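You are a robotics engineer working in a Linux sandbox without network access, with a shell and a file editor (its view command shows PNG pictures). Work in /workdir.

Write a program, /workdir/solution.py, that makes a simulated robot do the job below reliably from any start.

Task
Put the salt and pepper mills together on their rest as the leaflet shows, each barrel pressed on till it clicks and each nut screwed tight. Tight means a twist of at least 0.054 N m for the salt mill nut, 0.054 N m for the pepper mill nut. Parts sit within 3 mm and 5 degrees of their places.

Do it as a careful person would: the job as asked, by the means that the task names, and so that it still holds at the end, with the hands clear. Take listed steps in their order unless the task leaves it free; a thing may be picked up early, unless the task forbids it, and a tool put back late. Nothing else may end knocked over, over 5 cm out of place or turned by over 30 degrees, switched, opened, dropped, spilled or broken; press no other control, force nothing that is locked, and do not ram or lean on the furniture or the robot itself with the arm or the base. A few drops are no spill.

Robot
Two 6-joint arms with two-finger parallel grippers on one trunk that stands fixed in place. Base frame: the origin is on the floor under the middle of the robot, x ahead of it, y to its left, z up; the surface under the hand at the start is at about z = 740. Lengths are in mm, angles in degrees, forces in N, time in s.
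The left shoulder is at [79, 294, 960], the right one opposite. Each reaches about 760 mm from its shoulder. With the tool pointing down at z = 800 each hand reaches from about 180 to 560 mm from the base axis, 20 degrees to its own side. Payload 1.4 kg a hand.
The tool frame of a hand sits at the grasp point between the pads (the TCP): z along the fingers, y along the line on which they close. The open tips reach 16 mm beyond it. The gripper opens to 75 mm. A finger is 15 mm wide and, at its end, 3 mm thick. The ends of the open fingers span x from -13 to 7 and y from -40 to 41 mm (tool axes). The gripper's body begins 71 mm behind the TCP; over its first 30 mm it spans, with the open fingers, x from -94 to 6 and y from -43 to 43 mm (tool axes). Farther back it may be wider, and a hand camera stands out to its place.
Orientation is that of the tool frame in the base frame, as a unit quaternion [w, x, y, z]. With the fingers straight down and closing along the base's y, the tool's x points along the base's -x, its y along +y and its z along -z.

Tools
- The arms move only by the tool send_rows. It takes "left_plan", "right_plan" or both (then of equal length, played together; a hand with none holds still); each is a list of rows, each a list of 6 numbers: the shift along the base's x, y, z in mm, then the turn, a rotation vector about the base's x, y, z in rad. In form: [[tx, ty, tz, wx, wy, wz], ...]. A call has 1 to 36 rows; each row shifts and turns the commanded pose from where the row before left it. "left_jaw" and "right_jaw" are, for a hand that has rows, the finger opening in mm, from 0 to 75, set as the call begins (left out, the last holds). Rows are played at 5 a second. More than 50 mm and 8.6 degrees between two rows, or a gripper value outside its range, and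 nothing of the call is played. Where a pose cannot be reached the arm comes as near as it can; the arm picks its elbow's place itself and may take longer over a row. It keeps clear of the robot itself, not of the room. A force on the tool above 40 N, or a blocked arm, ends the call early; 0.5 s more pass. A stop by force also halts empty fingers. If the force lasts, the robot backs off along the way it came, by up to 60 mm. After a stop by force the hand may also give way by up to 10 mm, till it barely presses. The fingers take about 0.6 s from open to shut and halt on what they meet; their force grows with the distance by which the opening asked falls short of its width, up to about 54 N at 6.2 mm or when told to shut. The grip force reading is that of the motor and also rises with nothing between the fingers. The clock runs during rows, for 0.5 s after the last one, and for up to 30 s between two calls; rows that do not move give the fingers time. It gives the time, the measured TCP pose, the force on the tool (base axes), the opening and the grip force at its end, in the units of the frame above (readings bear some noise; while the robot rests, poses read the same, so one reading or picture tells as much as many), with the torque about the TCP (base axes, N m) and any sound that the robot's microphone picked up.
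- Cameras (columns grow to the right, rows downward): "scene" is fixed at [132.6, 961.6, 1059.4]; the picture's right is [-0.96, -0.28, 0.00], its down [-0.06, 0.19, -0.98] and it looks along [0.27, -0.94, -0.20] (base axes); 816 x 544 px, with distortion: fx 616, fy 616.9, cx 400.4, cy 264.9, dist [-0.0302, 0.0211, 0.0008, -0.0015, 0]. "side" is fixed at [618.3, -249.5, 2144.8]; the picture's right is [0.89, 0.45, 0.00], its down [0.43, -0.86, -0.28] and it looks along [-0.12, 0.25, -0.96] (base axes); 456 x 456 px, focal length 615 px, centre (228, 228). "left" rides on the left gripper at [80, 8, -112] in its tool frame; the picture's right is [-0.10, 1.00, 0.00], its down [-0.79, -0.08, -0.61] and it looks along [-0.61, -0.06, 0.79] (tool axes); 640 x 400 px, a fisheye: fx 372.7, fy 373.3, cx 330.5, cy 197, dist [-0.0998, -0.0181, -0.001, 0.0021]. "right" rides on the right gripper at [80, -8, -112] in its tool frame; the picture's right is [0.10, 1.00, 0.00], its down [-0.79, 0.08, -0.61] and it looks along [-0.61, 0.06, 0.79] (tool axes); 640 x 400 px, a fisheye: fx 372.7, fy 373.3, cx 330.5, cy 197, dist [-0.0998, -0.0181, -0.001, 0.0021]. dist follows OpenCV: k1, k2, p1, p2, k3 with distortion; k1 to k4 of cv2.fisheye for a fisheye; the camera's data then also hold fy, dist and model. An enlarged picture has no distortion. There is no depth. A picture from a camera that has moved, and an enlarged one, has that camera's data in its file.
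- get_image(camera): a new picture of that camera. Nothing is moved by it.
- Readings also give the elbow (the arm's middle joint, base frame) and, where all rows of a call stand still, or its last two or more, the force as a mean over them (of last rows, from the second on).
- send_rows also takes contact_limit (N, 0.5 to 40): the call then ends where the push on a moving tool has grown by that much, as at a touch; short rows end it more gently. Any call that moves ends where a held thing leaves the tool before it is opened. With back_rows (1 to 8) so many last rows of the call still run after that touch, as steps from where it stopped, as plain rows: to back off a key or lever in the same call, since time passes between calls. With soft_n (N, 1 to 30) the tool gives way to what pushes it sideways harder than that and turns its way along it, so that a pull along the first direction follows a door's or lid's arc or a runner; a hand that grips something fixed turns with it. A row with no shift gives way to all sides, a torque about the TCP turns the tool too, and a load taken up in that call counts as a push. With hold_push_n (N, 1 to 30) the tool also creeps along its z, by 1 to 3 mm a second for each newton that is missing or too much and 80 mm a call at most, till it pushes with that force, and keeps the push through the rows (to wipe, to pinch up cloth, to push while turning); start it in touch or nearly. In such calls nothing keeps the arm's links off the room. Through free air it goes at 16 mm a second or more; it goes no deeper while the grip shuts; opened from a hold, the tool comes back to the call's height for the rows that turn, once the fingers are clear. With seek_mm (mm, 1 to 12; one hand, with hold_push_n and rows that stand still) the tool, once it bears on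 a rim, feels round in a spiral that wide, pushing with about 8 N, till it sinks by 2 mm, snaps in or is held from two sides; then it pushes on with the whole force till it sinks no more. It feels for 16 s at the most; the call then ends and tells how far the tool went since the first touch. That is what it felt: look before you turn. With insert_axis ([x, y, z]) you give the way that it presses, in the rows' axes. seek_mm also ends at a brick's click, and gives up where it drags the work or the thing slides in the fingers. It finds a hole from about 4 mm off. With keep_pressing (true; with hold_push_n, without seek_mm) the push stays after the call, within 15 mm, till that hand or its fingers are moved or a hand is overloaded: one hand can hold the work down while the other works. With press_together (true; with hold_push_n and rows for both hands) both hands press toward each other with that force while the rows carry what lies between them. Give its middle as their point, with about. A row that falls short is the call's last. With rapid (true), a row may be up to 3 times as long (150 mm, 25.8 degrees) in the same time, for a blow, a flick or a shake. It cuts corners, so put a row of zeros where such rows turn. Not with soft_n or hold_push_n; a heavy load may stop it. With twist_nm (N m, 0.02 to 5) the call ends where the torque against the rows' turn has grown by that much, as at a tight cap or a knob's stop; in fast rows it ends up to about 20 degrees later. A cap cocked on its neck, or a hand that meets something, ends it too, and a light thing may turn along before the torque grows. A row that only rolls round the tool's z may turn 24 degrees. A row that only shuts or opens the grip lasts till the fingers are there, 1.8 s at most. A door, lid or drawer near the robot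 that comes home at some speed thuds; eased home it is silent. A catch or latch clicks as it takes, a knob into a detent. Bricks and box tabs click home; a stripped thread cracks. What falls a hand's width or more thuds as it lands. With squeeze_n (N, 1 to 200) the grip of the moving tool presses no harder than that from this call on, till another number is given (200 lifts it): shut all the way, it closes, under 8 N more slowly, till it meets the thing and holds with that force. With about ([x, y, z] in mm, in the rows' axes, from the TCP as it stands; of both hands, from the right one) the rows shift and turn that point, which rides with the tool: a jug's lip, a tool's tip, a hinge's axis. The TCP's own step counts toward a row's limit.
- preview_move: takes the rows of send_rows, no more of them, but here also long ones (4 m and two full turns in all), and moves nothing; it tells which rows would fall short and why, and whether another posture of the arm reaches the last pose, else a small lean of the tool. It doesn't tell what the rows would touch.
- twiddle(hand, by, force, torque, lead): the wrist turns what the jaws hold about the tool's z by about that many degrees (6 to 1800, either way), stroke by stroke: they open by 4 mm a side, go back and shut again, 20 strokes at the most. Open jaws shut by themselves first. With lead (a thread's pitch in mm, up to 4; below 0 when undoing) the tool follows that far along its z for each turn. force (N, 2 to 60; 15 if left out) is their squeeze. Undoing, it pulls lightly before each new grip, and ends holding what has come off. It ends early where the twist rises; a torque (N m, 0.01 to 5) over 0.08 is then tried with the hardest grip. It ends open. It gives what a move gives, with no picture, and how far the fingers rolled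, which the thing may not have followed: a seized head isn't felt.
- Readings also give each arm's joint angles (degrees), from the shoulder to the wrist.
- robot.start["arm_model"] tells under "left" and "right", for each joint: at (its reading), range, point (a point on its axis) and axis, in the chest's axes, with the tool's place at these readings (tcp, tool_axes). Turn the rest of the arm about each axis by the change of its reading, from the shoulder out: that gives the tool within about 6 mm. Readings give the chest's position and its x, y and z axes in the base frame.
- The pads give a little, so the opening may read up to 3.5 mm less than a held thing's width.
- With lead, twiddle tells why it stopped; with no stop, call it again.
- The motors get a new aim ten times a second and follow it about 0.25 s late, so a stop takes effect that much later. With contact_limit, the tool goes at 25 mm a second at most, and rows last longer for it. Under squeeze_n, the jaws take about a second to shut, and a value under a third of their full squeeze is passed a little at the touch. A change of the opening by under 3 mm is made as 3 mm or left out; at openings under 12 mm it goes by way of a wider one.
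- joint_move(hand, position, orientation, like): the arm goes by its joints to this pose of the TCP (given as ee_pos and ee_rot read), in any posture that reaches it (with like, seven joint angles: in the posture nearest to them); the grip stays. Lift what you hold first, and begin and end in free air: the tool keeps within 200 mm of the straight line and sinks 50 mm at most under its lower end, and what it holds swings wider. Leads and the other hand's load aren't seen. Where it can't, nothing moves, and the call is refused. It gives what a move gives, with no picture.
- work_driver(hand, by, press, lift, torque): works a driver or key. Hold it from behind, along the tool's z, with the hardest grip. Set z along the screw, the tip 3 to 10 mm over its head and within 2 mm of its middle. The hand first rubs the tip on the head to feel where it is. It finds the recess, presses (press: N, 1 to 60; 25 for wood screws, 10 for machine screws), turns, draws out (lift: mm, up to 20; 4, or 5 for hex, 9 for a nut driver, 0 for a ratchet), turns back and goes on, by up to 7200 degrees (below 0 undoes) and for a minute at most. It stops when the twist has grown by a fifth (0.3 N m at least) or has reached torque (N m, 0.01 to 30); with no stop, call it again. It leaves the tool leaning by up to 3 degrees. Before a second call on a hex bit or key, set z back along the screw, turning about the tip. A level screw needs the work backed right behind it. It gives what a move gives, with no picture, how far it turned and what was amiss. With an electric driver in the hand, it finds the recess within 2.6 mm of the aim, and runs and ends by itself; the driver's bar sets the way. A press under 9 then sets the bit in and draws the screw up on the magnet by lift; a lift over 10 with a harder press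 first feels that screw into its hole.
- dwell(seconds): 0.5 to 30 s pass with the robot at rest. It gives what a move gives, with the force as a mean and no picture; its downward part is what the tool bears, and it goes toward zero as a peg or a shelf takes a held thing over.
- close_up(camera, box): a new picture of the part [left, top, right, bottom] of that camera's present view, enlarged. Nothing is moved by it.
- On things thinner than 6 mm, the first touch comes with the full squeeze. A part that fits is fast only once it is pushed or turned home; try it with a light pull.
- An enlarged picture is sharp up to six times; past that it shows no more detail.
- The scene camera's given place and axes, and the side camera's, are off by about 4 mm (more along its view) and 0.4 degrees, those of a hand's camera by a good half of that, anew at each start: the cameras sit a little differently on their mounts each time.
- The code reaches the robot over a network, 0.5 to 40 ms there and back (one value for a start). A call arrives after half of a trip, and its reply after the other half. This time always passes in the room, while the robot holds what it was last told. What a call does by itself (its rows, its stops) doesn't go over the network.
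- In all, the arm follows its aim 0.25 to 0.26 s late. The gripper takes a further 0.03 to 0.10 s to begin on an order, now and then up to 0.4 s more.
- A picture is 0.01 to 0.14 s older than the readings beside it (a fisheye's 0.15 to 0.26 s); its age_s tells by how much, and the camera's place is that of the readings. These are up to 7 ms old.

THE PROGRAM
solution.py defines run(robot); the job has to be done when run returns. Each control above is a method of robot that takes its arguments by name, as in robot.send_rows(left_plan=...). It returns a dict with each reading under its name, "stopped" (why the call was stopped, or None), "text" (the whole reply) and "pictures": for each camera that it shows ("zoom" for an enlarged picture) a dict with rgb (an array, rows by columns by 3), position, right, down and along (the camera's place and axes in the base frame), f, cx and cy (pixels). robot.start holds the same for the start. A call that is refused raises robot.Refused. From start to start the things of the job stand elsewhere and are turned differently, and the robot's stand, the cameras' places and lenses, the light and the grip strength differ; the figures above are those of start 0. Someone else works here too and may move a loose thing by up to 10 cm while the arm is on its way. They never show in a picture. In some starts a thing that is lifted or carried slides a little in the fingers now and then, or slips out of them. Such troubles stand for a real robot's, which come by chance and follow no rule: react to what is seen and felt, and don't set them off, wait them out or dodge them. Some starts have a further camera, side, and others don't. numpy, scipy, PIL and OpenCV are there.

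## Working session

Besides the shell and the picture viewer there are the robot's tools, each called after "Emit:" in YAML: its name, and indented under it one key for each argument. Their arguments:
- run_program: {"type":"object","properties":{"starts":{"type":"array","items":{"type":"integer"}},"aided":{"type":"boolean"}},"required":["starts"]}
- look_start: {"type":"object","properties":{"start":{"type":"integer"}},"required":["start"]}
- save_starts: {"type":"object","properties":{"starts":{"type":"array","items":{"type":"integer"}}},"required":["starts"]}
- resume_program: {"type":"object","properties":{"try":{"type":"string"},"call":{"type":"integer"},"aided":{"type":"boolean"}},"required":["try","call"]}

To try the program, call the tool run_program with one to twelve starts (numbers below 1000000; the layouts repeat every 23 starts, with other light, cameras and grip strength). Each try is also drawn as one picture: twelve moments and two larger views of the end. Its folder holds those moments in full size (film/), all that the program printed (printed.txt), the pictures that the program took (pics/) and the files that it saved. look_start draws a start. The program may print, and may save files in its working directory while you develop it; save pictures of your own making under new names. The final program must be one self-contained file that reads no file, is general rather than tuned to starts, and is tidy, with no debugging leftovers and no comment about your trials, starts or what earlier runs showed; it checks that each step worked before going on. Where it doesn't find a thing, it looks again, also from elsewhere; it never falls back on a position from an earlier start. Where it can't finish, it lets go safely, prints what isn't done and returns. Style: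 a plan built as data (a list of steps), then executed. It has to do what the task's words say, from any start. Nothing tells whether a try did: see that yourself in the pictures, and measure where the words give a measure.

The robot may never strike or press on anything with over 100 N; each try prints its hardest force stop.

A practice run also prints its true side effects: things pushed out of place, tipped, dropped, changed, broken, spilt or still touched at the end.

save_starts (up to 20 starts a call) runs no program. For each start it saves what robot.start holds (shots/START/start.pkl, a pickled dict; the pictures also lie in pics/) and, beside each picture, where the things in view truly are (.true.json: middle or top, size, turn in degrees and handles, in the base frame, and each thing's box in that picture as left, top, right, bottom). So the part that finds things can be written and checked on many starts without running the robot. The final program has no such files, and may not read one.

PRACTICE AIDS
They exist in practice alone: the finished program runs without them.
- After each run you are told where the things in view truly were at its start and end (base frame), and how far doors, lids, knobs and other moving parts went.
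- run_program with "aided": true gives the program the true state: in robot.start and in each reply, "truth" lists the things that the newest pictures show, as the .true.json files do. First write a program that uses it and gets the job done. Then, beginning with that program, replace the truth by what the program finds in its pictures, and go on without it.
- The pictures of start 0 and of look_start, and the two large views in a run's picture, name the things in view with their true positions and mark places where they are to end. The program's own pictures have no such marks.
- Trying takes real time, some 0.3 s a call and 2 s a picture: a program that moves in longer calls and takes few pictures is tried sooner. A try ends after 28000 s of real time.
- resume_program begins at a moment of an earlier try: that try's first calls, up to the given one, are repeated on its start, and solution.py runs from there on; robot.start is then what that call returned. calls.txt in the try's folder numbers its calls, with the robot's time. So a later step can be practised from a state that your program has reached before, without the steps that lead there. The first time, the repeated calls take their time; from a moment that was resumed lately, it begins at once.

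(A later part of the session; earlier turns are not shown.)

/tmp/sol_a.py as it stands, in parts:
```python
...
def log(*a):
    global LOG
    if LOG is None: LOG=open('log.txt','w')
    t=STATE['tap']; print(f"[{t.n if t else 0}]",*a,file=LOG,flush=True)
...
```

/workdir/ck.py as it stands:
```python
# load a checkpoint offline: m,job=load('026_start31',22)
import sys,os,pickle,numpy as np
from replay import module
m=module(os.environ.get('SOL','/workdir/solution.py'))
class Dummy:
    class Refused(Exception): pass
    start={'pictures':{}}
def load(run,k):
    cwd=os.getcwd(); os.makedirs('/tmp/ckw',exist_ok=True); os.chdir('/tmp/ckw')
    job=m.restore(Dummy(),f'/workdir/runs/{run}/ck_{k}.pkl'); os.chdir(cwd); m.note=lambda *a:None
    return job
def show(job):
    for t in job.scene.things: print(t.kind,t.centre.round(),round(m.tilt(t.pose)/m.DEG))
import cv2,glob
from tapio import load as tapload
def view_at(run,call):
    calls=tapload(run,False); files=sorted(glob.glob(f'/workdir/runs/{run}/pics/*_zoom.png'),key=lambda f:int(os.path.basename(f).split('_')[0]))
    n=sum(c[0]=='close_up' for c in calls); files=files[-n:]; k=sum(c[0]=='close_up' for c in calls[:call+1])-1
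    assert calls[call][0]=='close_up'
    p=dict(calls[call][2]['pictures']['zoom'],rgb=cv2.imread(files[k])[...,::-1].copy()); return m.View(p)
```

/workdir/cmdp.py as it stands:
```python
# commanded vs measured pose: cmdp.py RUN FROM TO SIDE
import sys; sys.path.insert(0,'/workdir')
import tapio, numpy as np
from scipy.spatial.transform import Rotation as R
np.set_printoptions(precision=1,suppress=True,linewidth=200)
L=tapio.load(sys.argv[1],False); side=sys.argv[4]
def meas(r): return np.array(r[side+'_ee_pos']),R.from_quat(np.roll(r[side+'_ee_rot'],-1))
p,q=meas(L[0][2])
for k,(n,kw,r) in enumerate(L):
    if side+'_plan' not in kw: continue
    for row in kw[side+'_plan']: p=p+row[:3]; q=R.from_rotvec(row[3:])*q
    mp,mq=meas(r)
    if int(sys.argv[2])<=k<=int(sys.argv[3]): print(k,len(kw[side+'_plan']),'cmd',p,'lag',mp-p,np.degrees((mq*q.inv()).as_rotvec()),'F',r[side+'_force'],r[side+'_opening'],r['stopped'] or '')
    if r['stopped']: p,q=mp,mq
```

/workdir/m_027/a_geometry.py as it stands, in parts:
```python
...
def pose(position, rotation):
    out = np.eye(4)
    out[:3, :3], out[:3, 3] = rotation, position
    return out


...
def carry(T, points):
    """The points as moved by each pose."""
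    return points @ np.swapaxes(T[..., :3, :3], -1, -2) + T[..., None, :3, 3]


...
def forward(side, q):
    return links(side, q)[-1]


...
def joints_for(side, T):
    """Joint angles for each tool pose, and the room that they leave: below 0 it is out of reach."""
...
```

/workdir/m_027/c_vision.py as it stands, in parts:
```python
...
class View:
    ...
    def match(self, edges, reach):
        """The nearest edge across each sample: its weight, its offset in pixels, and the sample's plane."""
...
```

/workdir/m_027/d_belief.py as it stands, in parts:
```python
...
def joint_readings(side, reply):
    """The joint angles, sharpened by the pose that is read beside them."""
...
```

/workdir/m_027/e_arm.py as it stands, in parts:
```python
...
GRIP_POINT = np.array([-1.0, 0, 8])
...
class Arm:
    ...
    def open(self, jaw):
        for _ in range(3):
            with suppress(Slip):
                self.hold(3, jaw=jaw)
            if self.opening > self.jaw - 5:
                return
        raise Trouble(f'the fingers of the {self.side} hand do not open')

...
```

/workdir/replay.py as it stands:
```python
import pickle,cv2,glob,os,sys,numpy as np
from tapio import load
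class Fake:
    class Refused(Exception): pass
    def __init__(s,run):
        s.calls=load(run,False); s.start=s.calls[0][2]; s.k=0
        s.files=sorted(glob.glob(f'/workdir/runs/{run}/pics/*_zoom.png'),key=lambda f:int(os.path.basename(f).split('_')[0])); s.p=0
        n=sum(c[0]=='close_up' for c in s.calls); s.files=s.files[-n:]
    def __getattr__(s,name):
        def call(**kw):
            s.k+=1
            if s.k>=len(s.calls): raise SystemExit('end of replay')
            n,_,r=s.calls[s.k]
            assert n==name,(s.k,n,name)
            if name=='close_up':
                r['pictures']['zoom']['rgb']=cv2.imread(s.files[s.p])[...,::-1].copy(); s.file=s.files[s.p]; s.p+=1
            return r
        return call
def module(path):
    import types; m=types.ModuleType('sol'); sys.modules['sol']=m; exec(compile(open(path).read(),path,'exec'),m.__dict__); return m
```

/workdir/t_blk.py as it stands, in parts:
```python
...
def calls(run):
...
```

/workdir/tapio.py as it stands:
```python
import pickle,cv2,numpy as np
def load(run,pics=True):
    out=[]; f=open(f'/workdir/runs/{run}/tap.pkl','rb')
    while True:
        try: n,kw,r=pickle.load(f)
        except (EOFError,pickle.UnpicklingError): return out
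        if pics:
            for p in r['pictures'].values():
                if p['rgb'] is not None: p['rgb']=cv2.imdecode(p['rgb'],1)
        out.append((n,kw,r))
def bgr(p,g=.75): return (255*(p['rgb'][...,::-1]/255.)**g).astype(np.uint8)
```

```bash
cd /workdir && cat > /tmp/t.py <<'E'
from ck import *
import re
np.set_printoptions(precision=1,suppress=True,linewidth=200)
rows=[]
for run in sorted(glob.glob('runs/027_start*')):
    run=run[5:]; calls=tapload(run,False)
    for l in open(f'runs/{run}/log.txt'):
        g=re.match(r'\[(\d+)\] grip (\w+) ([\d.]+).*part \[(.*)\]',l)
        if not g: continue
        i=int(g[1]); 
        while not any(k.endswith('_jaw') for k in calls[i][1]): i-=1
        side='left' if 'left_jaw' in calls[i][1] else 'right'
        j=i-1
        while calls[j][0]!='close_up': j-=1
        a,b=calls[i-1][2],calls[i][2]
        Ta,Tb=(m.forward(side,m.joint_readings(side,r)) for r in (a,b))
        d=(m.carry(Tb,m.GRIP_POINT[None])-m.carry(Ta,m.GRIP_POINT[None]))[0]
        rows.append((np.linalg.norm(d),run[-2:],i,g[2],i-j-3,d,np.array(a[side+'_joint angles'])[[0,1,3,4]],np.array(a[side+'_force']),np.array(g[4].split(),float)))
rows.sort(key=lambda r:-r[0])
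print(len(rows),np.percentile([r[0] for r in rows],[50,75,90,95]))
for r in rows[:24]: print(f'{r[0]:.1f}',*r[1:])
E
OMP_NUM_THREADS=1 python3 - < /tmp/t.py; python3 cmdp.py 027_start56 299 307 left
```

```text
191 [1.7 2.3 3.2 3.9]
13.4 47 586 barrel 5 [ 6.5  4.  11.1] [21.6 76.2 39.2 55.9] [-1.2 -0.4  0.5] [-17.8 -11.6  45.5]
11.5 47 898 nut 5 [ 4.   3.  10.4] [10.8 85.9 27.1 13.7] [-0.8 -0.5  0.4] [ 3.   1.6 26.9]
8.9 47 488 barrel 0 [-4.1 -1.8 -7.6] [-2.  67.7 46.7 40.2] [-0.2  0.2  0.2] [ 6.8  1.9 42.7]
6.4 47 808 head 5 [2.1 0.9 5.9] [49.4 73.2 41.3 30.9] [ 0.8  0.6 -0.5] [ 2.4  2.  21.8]
5.8 56 305 ring 0 [-1.5  0.8 -5.6] [32.2 79.4 39.1 11.1] [-0.5  0.8  0.7] [-1.4  1.  14.6]
5.6 66 636 collar 5 [ 1.4 -3.9  3.8] [56.7 68.7 44.1 39.8] [-3.1  4.3 -0.5] [ 2.6 -3.6 25.2]
4.9 68 229 shaft 5 [1.3 0.9 4.7] [10.7 60.9 48.7 38.3] [-2.2 -0.5  0.2] [-0.3 -2.3 79.2]
4.8 56 696 collar 0 [-0.6 -0.5 -4.7] [-9.  73.1 45.6 13.4] [-1.8  0.3  0.2] [-0.5 -1.  16.2]
4.2 66 795 head 0 [-2.1  0.  -3.7] [ 5.2 66.8 49.6 43.8] [-0.9  1.2 -0.5] [-2.4 -0.7 10. ]
4.0 62 444 barrel 4 [ 1.7 -0.6  3.5] [ 4.5 65.8 56.2 31.3] [-3.1  0.4 -0.8] [-3.5  1.8 45.8]
3.9 58 165 shaft 0 [-0.3 -0.  -3.9] [22.2 57.8 56.6 28.1] [ 0.6 -0.2  0.5] [-0.3  0.1 67.6]
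3.8 26 122 foot 0 [-1.1  0.3 -3.6] [ 8.5 62.6 56.8 39.9] [-0.3  0.2  0.2] [-1.4  0.7 13.1]
3.7 58 371 ring 5 [-2.6  1.5 -2.1] [17.3 76.7 41.1 15.9] [ 1.9  0.6 -0.4] [-2.8  2.1 17.3]
3.5 60 168 shaft 4 [ 1.3 -0.2  3.2] [20.2 61.8 46.4 49. ] [-1.2  0.1 -0.3] [-0.1 -0.9 75.5]
3.4 61 773 collar 0 [ 0.4 -0.  -3.3] [13.2 63.6 57.6 30.3] [-0.2 -0.8  0. ] [ 0.7  0.1 16.6]
3.4 63 216 shaft 0 [-1.1 -0.6 -3.1] [17.8 66.8 38.2 42.7] [-4.1 -1.1 -0.1] [-1.2  1.1 68.3]
3.3 68 424 sleeve 0 [-0.9  0.3 -3.2] [23.1 71.4 45.6 31.8] [-1.3 -0.2  0.5] [-1.6  0.5 11.5]
3.2 60 358 sleeve 5 [1.5 0.5 2.8] [25.5 65.  55.2 31.6] [ 0.4  0.3 -0.1] [ 1.8 -1.2 21.2]
3.2 60 1052 nut 0 [-0.6  0.8 -3.1] [-9.5 55.8 73.5 26.1] [ 0.6 -0.4  0.7] [-0.7 -0.2  8.9]
3.2 56 1143 nut 5 [1.8 0.2 2.6] [29.4 72.2 38.  54.8] [-3.4 -1.4  0.1] [ 3.8  0.6 16.9]
3.0 47 426 sleeve 2 [-0.6  0.2 -3. ] [46.6 59.9 66.1 25.1] [ 1.8  1.6 -0.8] [-0.5 -0.  11.8]
3.0 58 498 sleeve 5 [0.1 1.3 2.8] [60.5 56.2 73.2 19.5] [ 0.3 -0.1 -0.6] [ 0.3  0.5 16.8]
3.0 52 545 barrel 0 [-0.9 -0.3 -2.9] [ 2.3 64.1 55.4 31.9] [1.5 0.1 0.3] [ 2.8 -0.1 46.1]
3.0 68 271 ring 1 [-0.6  1.  -2.8] [ 2.  69.5 58.3  7.4] [ 0.2 -0.7 -0.2] [-0.1  1.  17.7]
299 3 cmd [617.6 -87.4 800.5] lag [-1.  -1.1  2.8] [-0.1  0.1 -0.2] F [0.3, -0.1, 0.1] 62.7 
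301 7 cmd [617.4 -88.3 772.7] lag [-0.2 -0.3  4.8] [-0.2  0.3 -0.2] F [-0.3, 0.9, 0.4] 62.7 
303 7 cmd [617.4 -88.2 758.7] lag [ 0.4 -1.   5.4] [-0.3  0.  -0.2] F [-0.3, -0.3, 0.0] 62.7 
304 1 cmd [616.9 -87.9 754.6] lag [ 0.4 -0.6  4.7] [-0.3  0.  -0.4] F [-0.5, 0.8, 0.7] 62.7 
305 6 cmd [616.9 -87.7 754.2] lag [-1.1 -0.1 -0.4] [-0.   0.3 -0.1] F [1.0, -0.3, 0.2] 33.3 
306 8 cmd [615.8 -86.9 779.8] lag [ -6.8   3.8 -16. ] [ 1.2  2.2 -0.2] F [0.3, 0.4, -1.3] 33.3 
307 7 cmd [614.4 -85.7 798.2] lag [ -4.9   4.8 -16.8] [ 1.1  2.  -0. ] F [-2.5, 1.4, -0.7] 33.3 
```

```bash
cd /workdir && python3 cmdp.py 027_start47 574 588 right; echo; python3 cmdp.py 027_start47 886 900 right;python3 cmdp.py 027_start47 886 900 left; echo; python3 cmdp.py 027_start47 482 490 left;python3 cmdp.py 027_start47 482 490 right; cat cmdp.py
```

```text
574 25 cmd [ 422.7 -363.4 1086.7] lag [ 0.4  1.6 -1.6] [0.3 0.5 0.2] F [0.2, 0.2, 0.0] 75.0 
575 25 cmd [ 615.4 -217.7  817.1] lag [1.9 3.2 2.4] [-0.2  0.   0.4] F [-0.3, 0.0, 0.1] 75.0 
577 7 cmd [ 613.5 -217.6  788.9] lag [2.9 3.3 5.1] [-0.2 -0.2  0.4] F [0.8, 0.6, 0.7] 75.0 
579 7 cmd [ 615.5 -217.3  778.8] lag [2.4 3.2 4.4] [-0.2  0.3  0.4] F [-0.8, -0.9, -0.6] 75.0 
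580 1 cmd [ 616.5 -217.3  777.4] lag [ 1.3  2.7 -0.4] [-0.3  0.3  0.5] F [-0.7, -0.4, -0.2] 75.0 
581 1 cmd [ 614.3 -218.3  776.7] lag [ 1.3  2.7 -1.9] [-0.1  0.4  0.3] F [2.8, 1.5, -0.8] 75.0 
582 1 cmd [ 616.2 -217.6  780.5] lag [ 1.   2.6 -4.6] [-0.1  0.8  0.2] F [2.0, 0.7, 0.0] 75.0 
583 1 cmd [ 618.1 -216.8  785. ] lag [ 0.8  2.1 -3.4] [-0.2  0.7  0.3] F [2.1, 0.6, -0.6] 75.0 
584 1 cmd [ 617.7 -216.6  784.2] lag [ 1.   2.1 -3.1] [-0.2  0.6  0.2] F [0.6, 1.2, 0.3] 75.0 
585 1 cmd [ 617.2 -216.5  783.3] lag [ 2.   2.5 -0.4] [-0.2  0.5  0.2] F [-1.2, -0.4, 0.5] 75.0 
586 7 cmd [ 621.3 -215.   789.9] lag [4.  4.8 4. ] [-0.1 -0.5  0.6] F [4.0, 2.1, 0.5] 37.6 
587 5 cmd [ 627.5 -211.1  801. ] lag [3.6 2.2 3.5] [-0.6 -0.1  0.2] F [-0.5, -0.4, -0.1] 0.0 stopped in row 3 (right hand): the held thing left the tool; the commanded pose is now the measured one
588 4 cmd [ 631.1 -208.9  804.5] lag [0. 0. 0.] [0. 0. 0.] F [-0.8, 0.4, 0.1] 0.0 

886 2 cmd [ 744.8 -169.8  796.3] lag [ 1.  -2.5  3.1] [ 0.1 -0.  -0.1] F [0.0, -0.1, 0.8] 49.6 
888 7 cmd [ 744.2 -170.1  769.1] lag [ 1.8 -1.2  6.5] [ 0.2 -0.3 -0.1] F [-0.5, 0.4, 0.9] 49.6 
889 2 cmd [ 744.2 -170.1  769.1] lag [ 1.8 -1.2  6.4] [ 0.2 -0.3 -0.1] F [-0.3, -0.2, -0.2] 49.6 
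891 7 cmd [ 743.  -170.1  754. ] lag [ 0.6 -0.9  2.7] [ 0.3 -0.  -0.3] F [-1.2, -0.1, -0.3] 49.6 
892 1 cmd [ 743.8 -170.4  753.3] lag [ 0.8 -1.9  2. ] [ 0.1  0.  -0.2] F [0.6, 0.0, 0.4] 49.6 
893 1 cmd [ 744.1 -170.6  754.4] lag [ 0.4 -0.8  0.5] [ 0.   0.1 -0.1] F [-0.7, 0.5, -0.6] 49.6 
894 1 cmd [ 744.4 -170.5  755.9] lag [ 1.5 -0.5  1.8] [-0.1 -0.2 -0. ] F [4.5, -0.1, -1.4] 49.6 
895 1 cmd [ 743.4 -170.8  755. ] lag [ 0.1  0.3 -1.9] [-0.1  0.3 -0.1] F [-3.4, -1.6, 1.4] 49.6 
896 1 cmd [ 744.4 -171.3  757.9] lag [-0.6 -0.3 -3. ] [-0.1  0.6 -0.2] F [-2.2, 0.1, -0.4] 49.6 
897 1 cmd [ 747.9 -171.6  764. ] lag [-1.1 -0.9 -4.8] [-0.1  0.8 -0.2] F [-0.8, -0.5, 0.4] 49.6 
898 6 cmd [ 749.6 -171.8  766.5] lag [1.2 2.3 2.9] [-0.  -0.1 -0.1] F [-5.5, -0.8, 1.2] 0.0 
899 5 cmd [ 753.5 -168.9  776.8] lag [-0.3 -0.6 -1. ] [ 0.   0.4 -0.2] F [-0.1, -0.6, 0.1] 0.0 
900 3 cmd [ 756.1 -168.8  783.2] lag [-0.8 -1.1 -3.8] [-0.2  0.7 -0.2] F [0.1, -0.1, 0.1] 0.0 

482 18 cmd [648.3 305.3 821.3] lag [ 0.3 -1.8  3.4] [ 0.2 -0.2  0.2] F [-1.6, 0.0, -0.6] 75.0 
484 7 cmd [647.5 308.9 793. ] lag [ 2.3 -1.4  4.7] [ 0.3 -0.6  0. ] F [1.5, 0.1, 0.9] 75.0 
486 7 cmd [645.6 309.3 779.1] lag [ 2.3 -1.6  4.4] [ 0.4 -0.7  0. ] F [0.5, 0.5, -0.1] 75.0 
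487 1 cmd [645.4 309.5 776. ] lag [ 2.6 -1.6  5.2] [ 0.5 -0.9  0. ] F [-0.2, 0.2, 0.2] 75.0 
488 6 cmd [645.8 309.4 776.9] lag [-1.8 -3.2 -3.2] [ 0.1  0.6 -0.3] F [-5.8, 0.4, -0.2] 46.8 
489 9 cmd [641.8 307.6 800.6] lag [-2.9 -1.1 -8.3] [ 0.1  0.8 -0.1] F [-0.3, 1.0, -0.5] 46.8 
490 6 cmd [640.6 307.7 811.2] lag [-2.9 -0.9 -9. ] [0.1 0.7 0. ] F [2.2, -0.7, 0.0] 46.8 
# commanded vs measured pose: cmdp.py RUN FROM TO SIDE
import sys; sys.path.insert(0,'/workdir')
import tapio, numpy as np
from scipy.spatial.transform import Rotation as R
np.set_printoptions(precision=1,suppress=True,linewidth=200)
L=tapio.load(sys.argv[1],False); side=sys.argv[4]
def meas(r): return np.array(r[side+'_ee_pos']),R.from_quat(np.roll(r[side+'_ee_rot'],-1))
p,q=meas(L[0][2])
for k,(n,kw,r) in enumerate(L):
    if side+'_plan' not in kw: continue
    for row in kw[side+'_plan']: p=p+row[:3]; q=R.from_rotvec(row[3:])*q
    mp,mq=meas(r)
    if int(sys.argv[2])<=k<=int(sys.argv[3]): print(k,len(kw[side+'_plan']),'cmd',p,'lag',mp-p,np.degrees((mq*q.inv()).as_rotvec()),'F',r[side+'_force'],r[side+'_opening'],r['stopped'] or '')
    if r['stopped']: p,q=mp,mq
```

```bash
cd /workdir && cat > /tmp/jq.py <<'E'
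import sys
from ck import *
np.set_printoptions(precision=2,suppress=True,linewidth=200)
def jq(run,a,b,side):
    L=tapload(run,False); sent=m.forward(side,m.joint_readings(side,L[0][2]))
    for k,(n,kw,r) in enumerate(L):
        if n=='joint_move' and kw['hand']==side: continue
        if side+'_plan' not in kw: continue
        for row in kw[side+'_plan']: sent=m.pose(sent[:3,3]+row[:3],m.Rotation.from_rotvec(row[3:]).as_matrix()@sent[:3,:3])
        q=m.joint_readings(side,r)
        if a<=k<=b:
            c=m.joints_for(side,sent)[0]; print(k,len(kw[side+'_plan']),'cmd',c/m.DEG,'q',q/m.DEG,'lag',(q-c)/m.DEG,r['clock'])
        if r['stopped'] or 'out of reach' in r['text']: sent=m.forward(side,q)
jq('027_start47',575,587,'right'); print(); jq('027_start47',886,899,'right'); print(); jq('027_start47',482,489,'left'); print(); jq('027_start56',299,306,'left')
E
OMP_NUM_THREADS=1 python3 - < /tmp/jq.py
```

```text
575 25 cmd [ 21.44  72.4   38.95  60.71 122.36 -88.62] q [ 21.69  73.58  36.1   62.41 122.5  -88.89] lag [ 0.25  1.18 -2.85  1.7   0.14 -0.26] 860.7
577 7 cmd [ 21.44  74.01  42.03  56.11 122.02 -88.51] q [ 21.7   75.09  38.8   58.19 122.29 -88.71] lag [ 0.26  1.08 -3.22  2.08  0.27 -0.2 ] 862.8
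579 7 cmd [ 21.35  74.82  42.72  53.8  121.79 -88.39] q [ 21.58  75.96  39.39  56.21 121.89 -88.62] lag [ 0.23  1.15 -3.33  2.41  0.1  -0.22] 864.8
580 1 cmd [ 21.33  75.01  42.75  53.28 121.9  -88.35] q [ 21.54  75.9   41.02  54.25 121.93 -88.73] lag [ 0.2   0.89 -1.73  0.97  0.02 -0.38] 865.6
581 1 cmd [ 21.35  75.18  42.53  54.1  122.01 -88.24] q [ 21.52  76.72  39.7   55.79 121.89 -88.4 ] lag [ 0.17  1.53 -2.82  1.69 -0.13 -0.16] 866.3
582 1 cmd [ 21.37  74.71  42.76  53.68 122.14 -88.37] q [ 21.52  76.68  39.59  55.51 121.89 -88.5 ] lag [ 0.14  1.98 -3.17  1.83 -0.25 -0.13] 867.0
583 1 cmd [ 21.4   74.25  42.76  53.5  122.28 -88.43] q [ 21.55  75.99  39.91  55.23 122.2  -88.6 ] lag [ 0.15  1.73 -2.85  1.74 -0.07 -0.17] 867.7
584 1 cmd [ 21.43  74.35  42.75  53.53 122.26 -88.43] q [ 21.58  76.    39.99  55.19 122.19 -88.59] lag [ 0.15  1.65 -2.76  1.66 -0.07 -0.16] 868.5
585 1 cmd [ 21.46  74.44  42.75  53.6  122.24 -88.43] q [ 21.6   76.19  39.18  55.89 122.21 -88.58] lag [ 0.15  1.75 -3.57  2.29 -0.03 -0.14] 869.2
586 7 cmd [ 21.46  74.52  41.18  54.21 122.29 -88.42] q [ 21.8   75.51  38.41  55.4  122.51 -88.71] lag [ 0.35  0.99 -2.77  1.2   0.22 -0.29] 871.3
587 5 cmd [ 21.66  73.84  40.41  53.73 122.59 -88.56] q [ 21.85  75.88  35.82  56.34 123.26 -88.72] lag [ 0.2   2.04 -4.59  2.61  0.67 -0.16] 873.6

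886 2 cmd [11.04 81.04 28.35 17.69 91.41  0.98] q [10.76 81.26 27.17 18.68 91.14  0.91] lag [-0.28  0.22 -1.18  0.99 -0.27 -0.07] 1295.0
888 7 cmd [11.09 83.64 29.22 14.31 91.58  0.61] q [10.93 83.59 28.   15.31 91.49  0.77] lag [-0.16 -0.06 -1.21  1.   -0.09  0.16] 1297.1
889 2 cmd [11.09 83.64 29.22 14.31 91.58  0.61] q [10.93 83.59 28.01 15.31 91.49  0.77] lag [-0.16 -0.05 -1.21  1.   -0.09  0.16] 1298.0
891 7 cmd [11.11 85.28 29.18 12.95 91.55  0.42] q [10.99 85.36 28.4  13.63 91.49  0.8 ] lag [-0.12  0.08 -0.77  0.68 -0.06  0.38] 1300.0
892 1 cmd [11.09 85.64 28.7  12.91 91.51  0.21] q [10.9  86.03 27.38 13.91 91.49  0.37] lag [-0.19  0.39 -1.32  1.   -0.02  0.16] 1300.8
893 1 cmd [11.05 85.37 29.09 12.64 91.48  0.35] q [10.97 85.89 27.79 13.59 91.48  0.4 ] lag [-0.08  0.51 -1.3   0.95  0.    0.05] 1301.5
894 1 cmd [11.04 85.21 29.13 12.68 91.45  0.46] q [10.98 85.98 27.2  13.71 91.49  0.39] lag [-0.05  0.77 -1.93  1.04  0.04 -0.07] 1302.4
895 1 cmd [11.01 84.98 29.66 12.59 91.41  0.58] q [11.04 86.   27.83 13.65 91.5   0.66] lag [ 0.03  1.02 -1.83  1.06  0.09  0.08] 1303.3
896 1 cmd [10.94 84.73 29.68 12.56 91.37  0.51] q [10.95 86.23 26.82 14.61 91.48  0.61] lag [ 0.    1.49 -2.86  2.05  0.11  0.1 ] 1304.1
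897 1 cmd [10.87 84.31 29.86 11.73 91.34  0.47] q [10.81 85.9  27.12 13.72 91.39  0.61] lag [-0.06  1.59 -2.75  1.99  0.05  0.14] 1304.8
898 6 cmd [10.8  84.52 29.12 11.87 91.29  0.52] q [11.01 85.39 26.69 13.4  91.5   0.63] lag [ 0.21  0.87 -2.43  1.52  0.21  0.11] 1306.9
899 5 cmd [11.01 84.   28.69 11.55 91.4   0.54] q [10.97 85.04 26.5  13.13 91.5   0.71] lag [-0.03  1.05 -2.19  1.58  0.1   0.17] 1308.5

482 18 cmd [-1.82 65.83 41.1  47.74 95.97 44.4 ] q [-1.57 65.59 40.82 48.13 96.29 44.71] lag [ 0.25 -0.24 -0.28  0.39  0.32  0.31] 703.7
484 7 cmd [-2.18 67.08 45.08 42.68 95.88 44.27] q [-1.94 66.82 44.63 42.83 96.22 44.39] lag [ 0.24 -0.25 -0.46  0.15  0.34  0.12] 705.8
486 7 cmd [-2.27 67.92 46.47 40.88 95.76 44.31] q [-1.99 67.48 46.51 40.63 96.19 44.41] lag [ 0.28 -0.44  0.03 -0.25  0.44  0.1 ] 707.9
487 1 cmd [-2.32 68.31 46.39 40.72 95.65 44.34] q [-2.   67.66 46.7  40.22 96.21 44.4 ] lag [ 0.32 -0.65  0.31 -0.5   0.56  0.07] 708.6
488 6 cmd [-2.27 68.05 46.75 40.39 95.8  44.3 ] q [-1.9  68.55 46.31 40.95 95.99 44.29] lag [ 0.37  0.5  -0.44  0.56  0.19 -0.01] 710.4
489 9 cmd [-2.16 66.95 43.15 46.35 95.6  44.19] q [-2.02 67.69 43.32 46.33 95.72 44.24] lag [ 0.14  0.74  0.17 -0.03  0.12  0.05] 712.7

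299 3 cmd [32.08 74.89 38.7  16.17 76.45 -9.29] q [32.14 74.68 38.52 16.53 76.21 -9.21] lag [ 0.05 -0.21 -0.17  0.36 -0.25  0.09] 460.4
301 7 cmd [32.19 77.81 39.21 12.71 76.62 -9.33] q [32.12 77.5  38.73 13.54 76.2  -9.21] lag [-0.08 -0.31 -0.48  0.84 -0.42  0.12] 462.5
303 7 cmd [32.25 79.4  39.23 11.03 76.85 -9.37] q [32.21 79.06 38.78 11.69 76.51 -9.3 ] lag [-0.03 -0.35 -0.45  0.66 -0.34  0.07] 464.7
304 1 cmd [32.25 79.84 39.19 10.77 76.84 -9.34] q [32.18 79.41 39.11 11.11 76.46 -9.33] lag [-0.06 -0.43 -0.07  0.33 -0.38  0.01] 465.4
305 6 cmd [32.22 79.74 39.55 10.44 76.8  -9.4 ] q [32.23 79.53 40.04 10.25 76.62 -9.22] lag [ 0.01 -0.21  0.49 -0.19 -0.18  0.18] 468.4
306 8 cmd [32.24 76.19 40.71 13.01 76.95 -9.32] q [32.23 77.4  40.51 14.42 76.75 -9.29] lag [-0.01  1.21 -0.2   1.41 -0.21  0.02] 470.5
```

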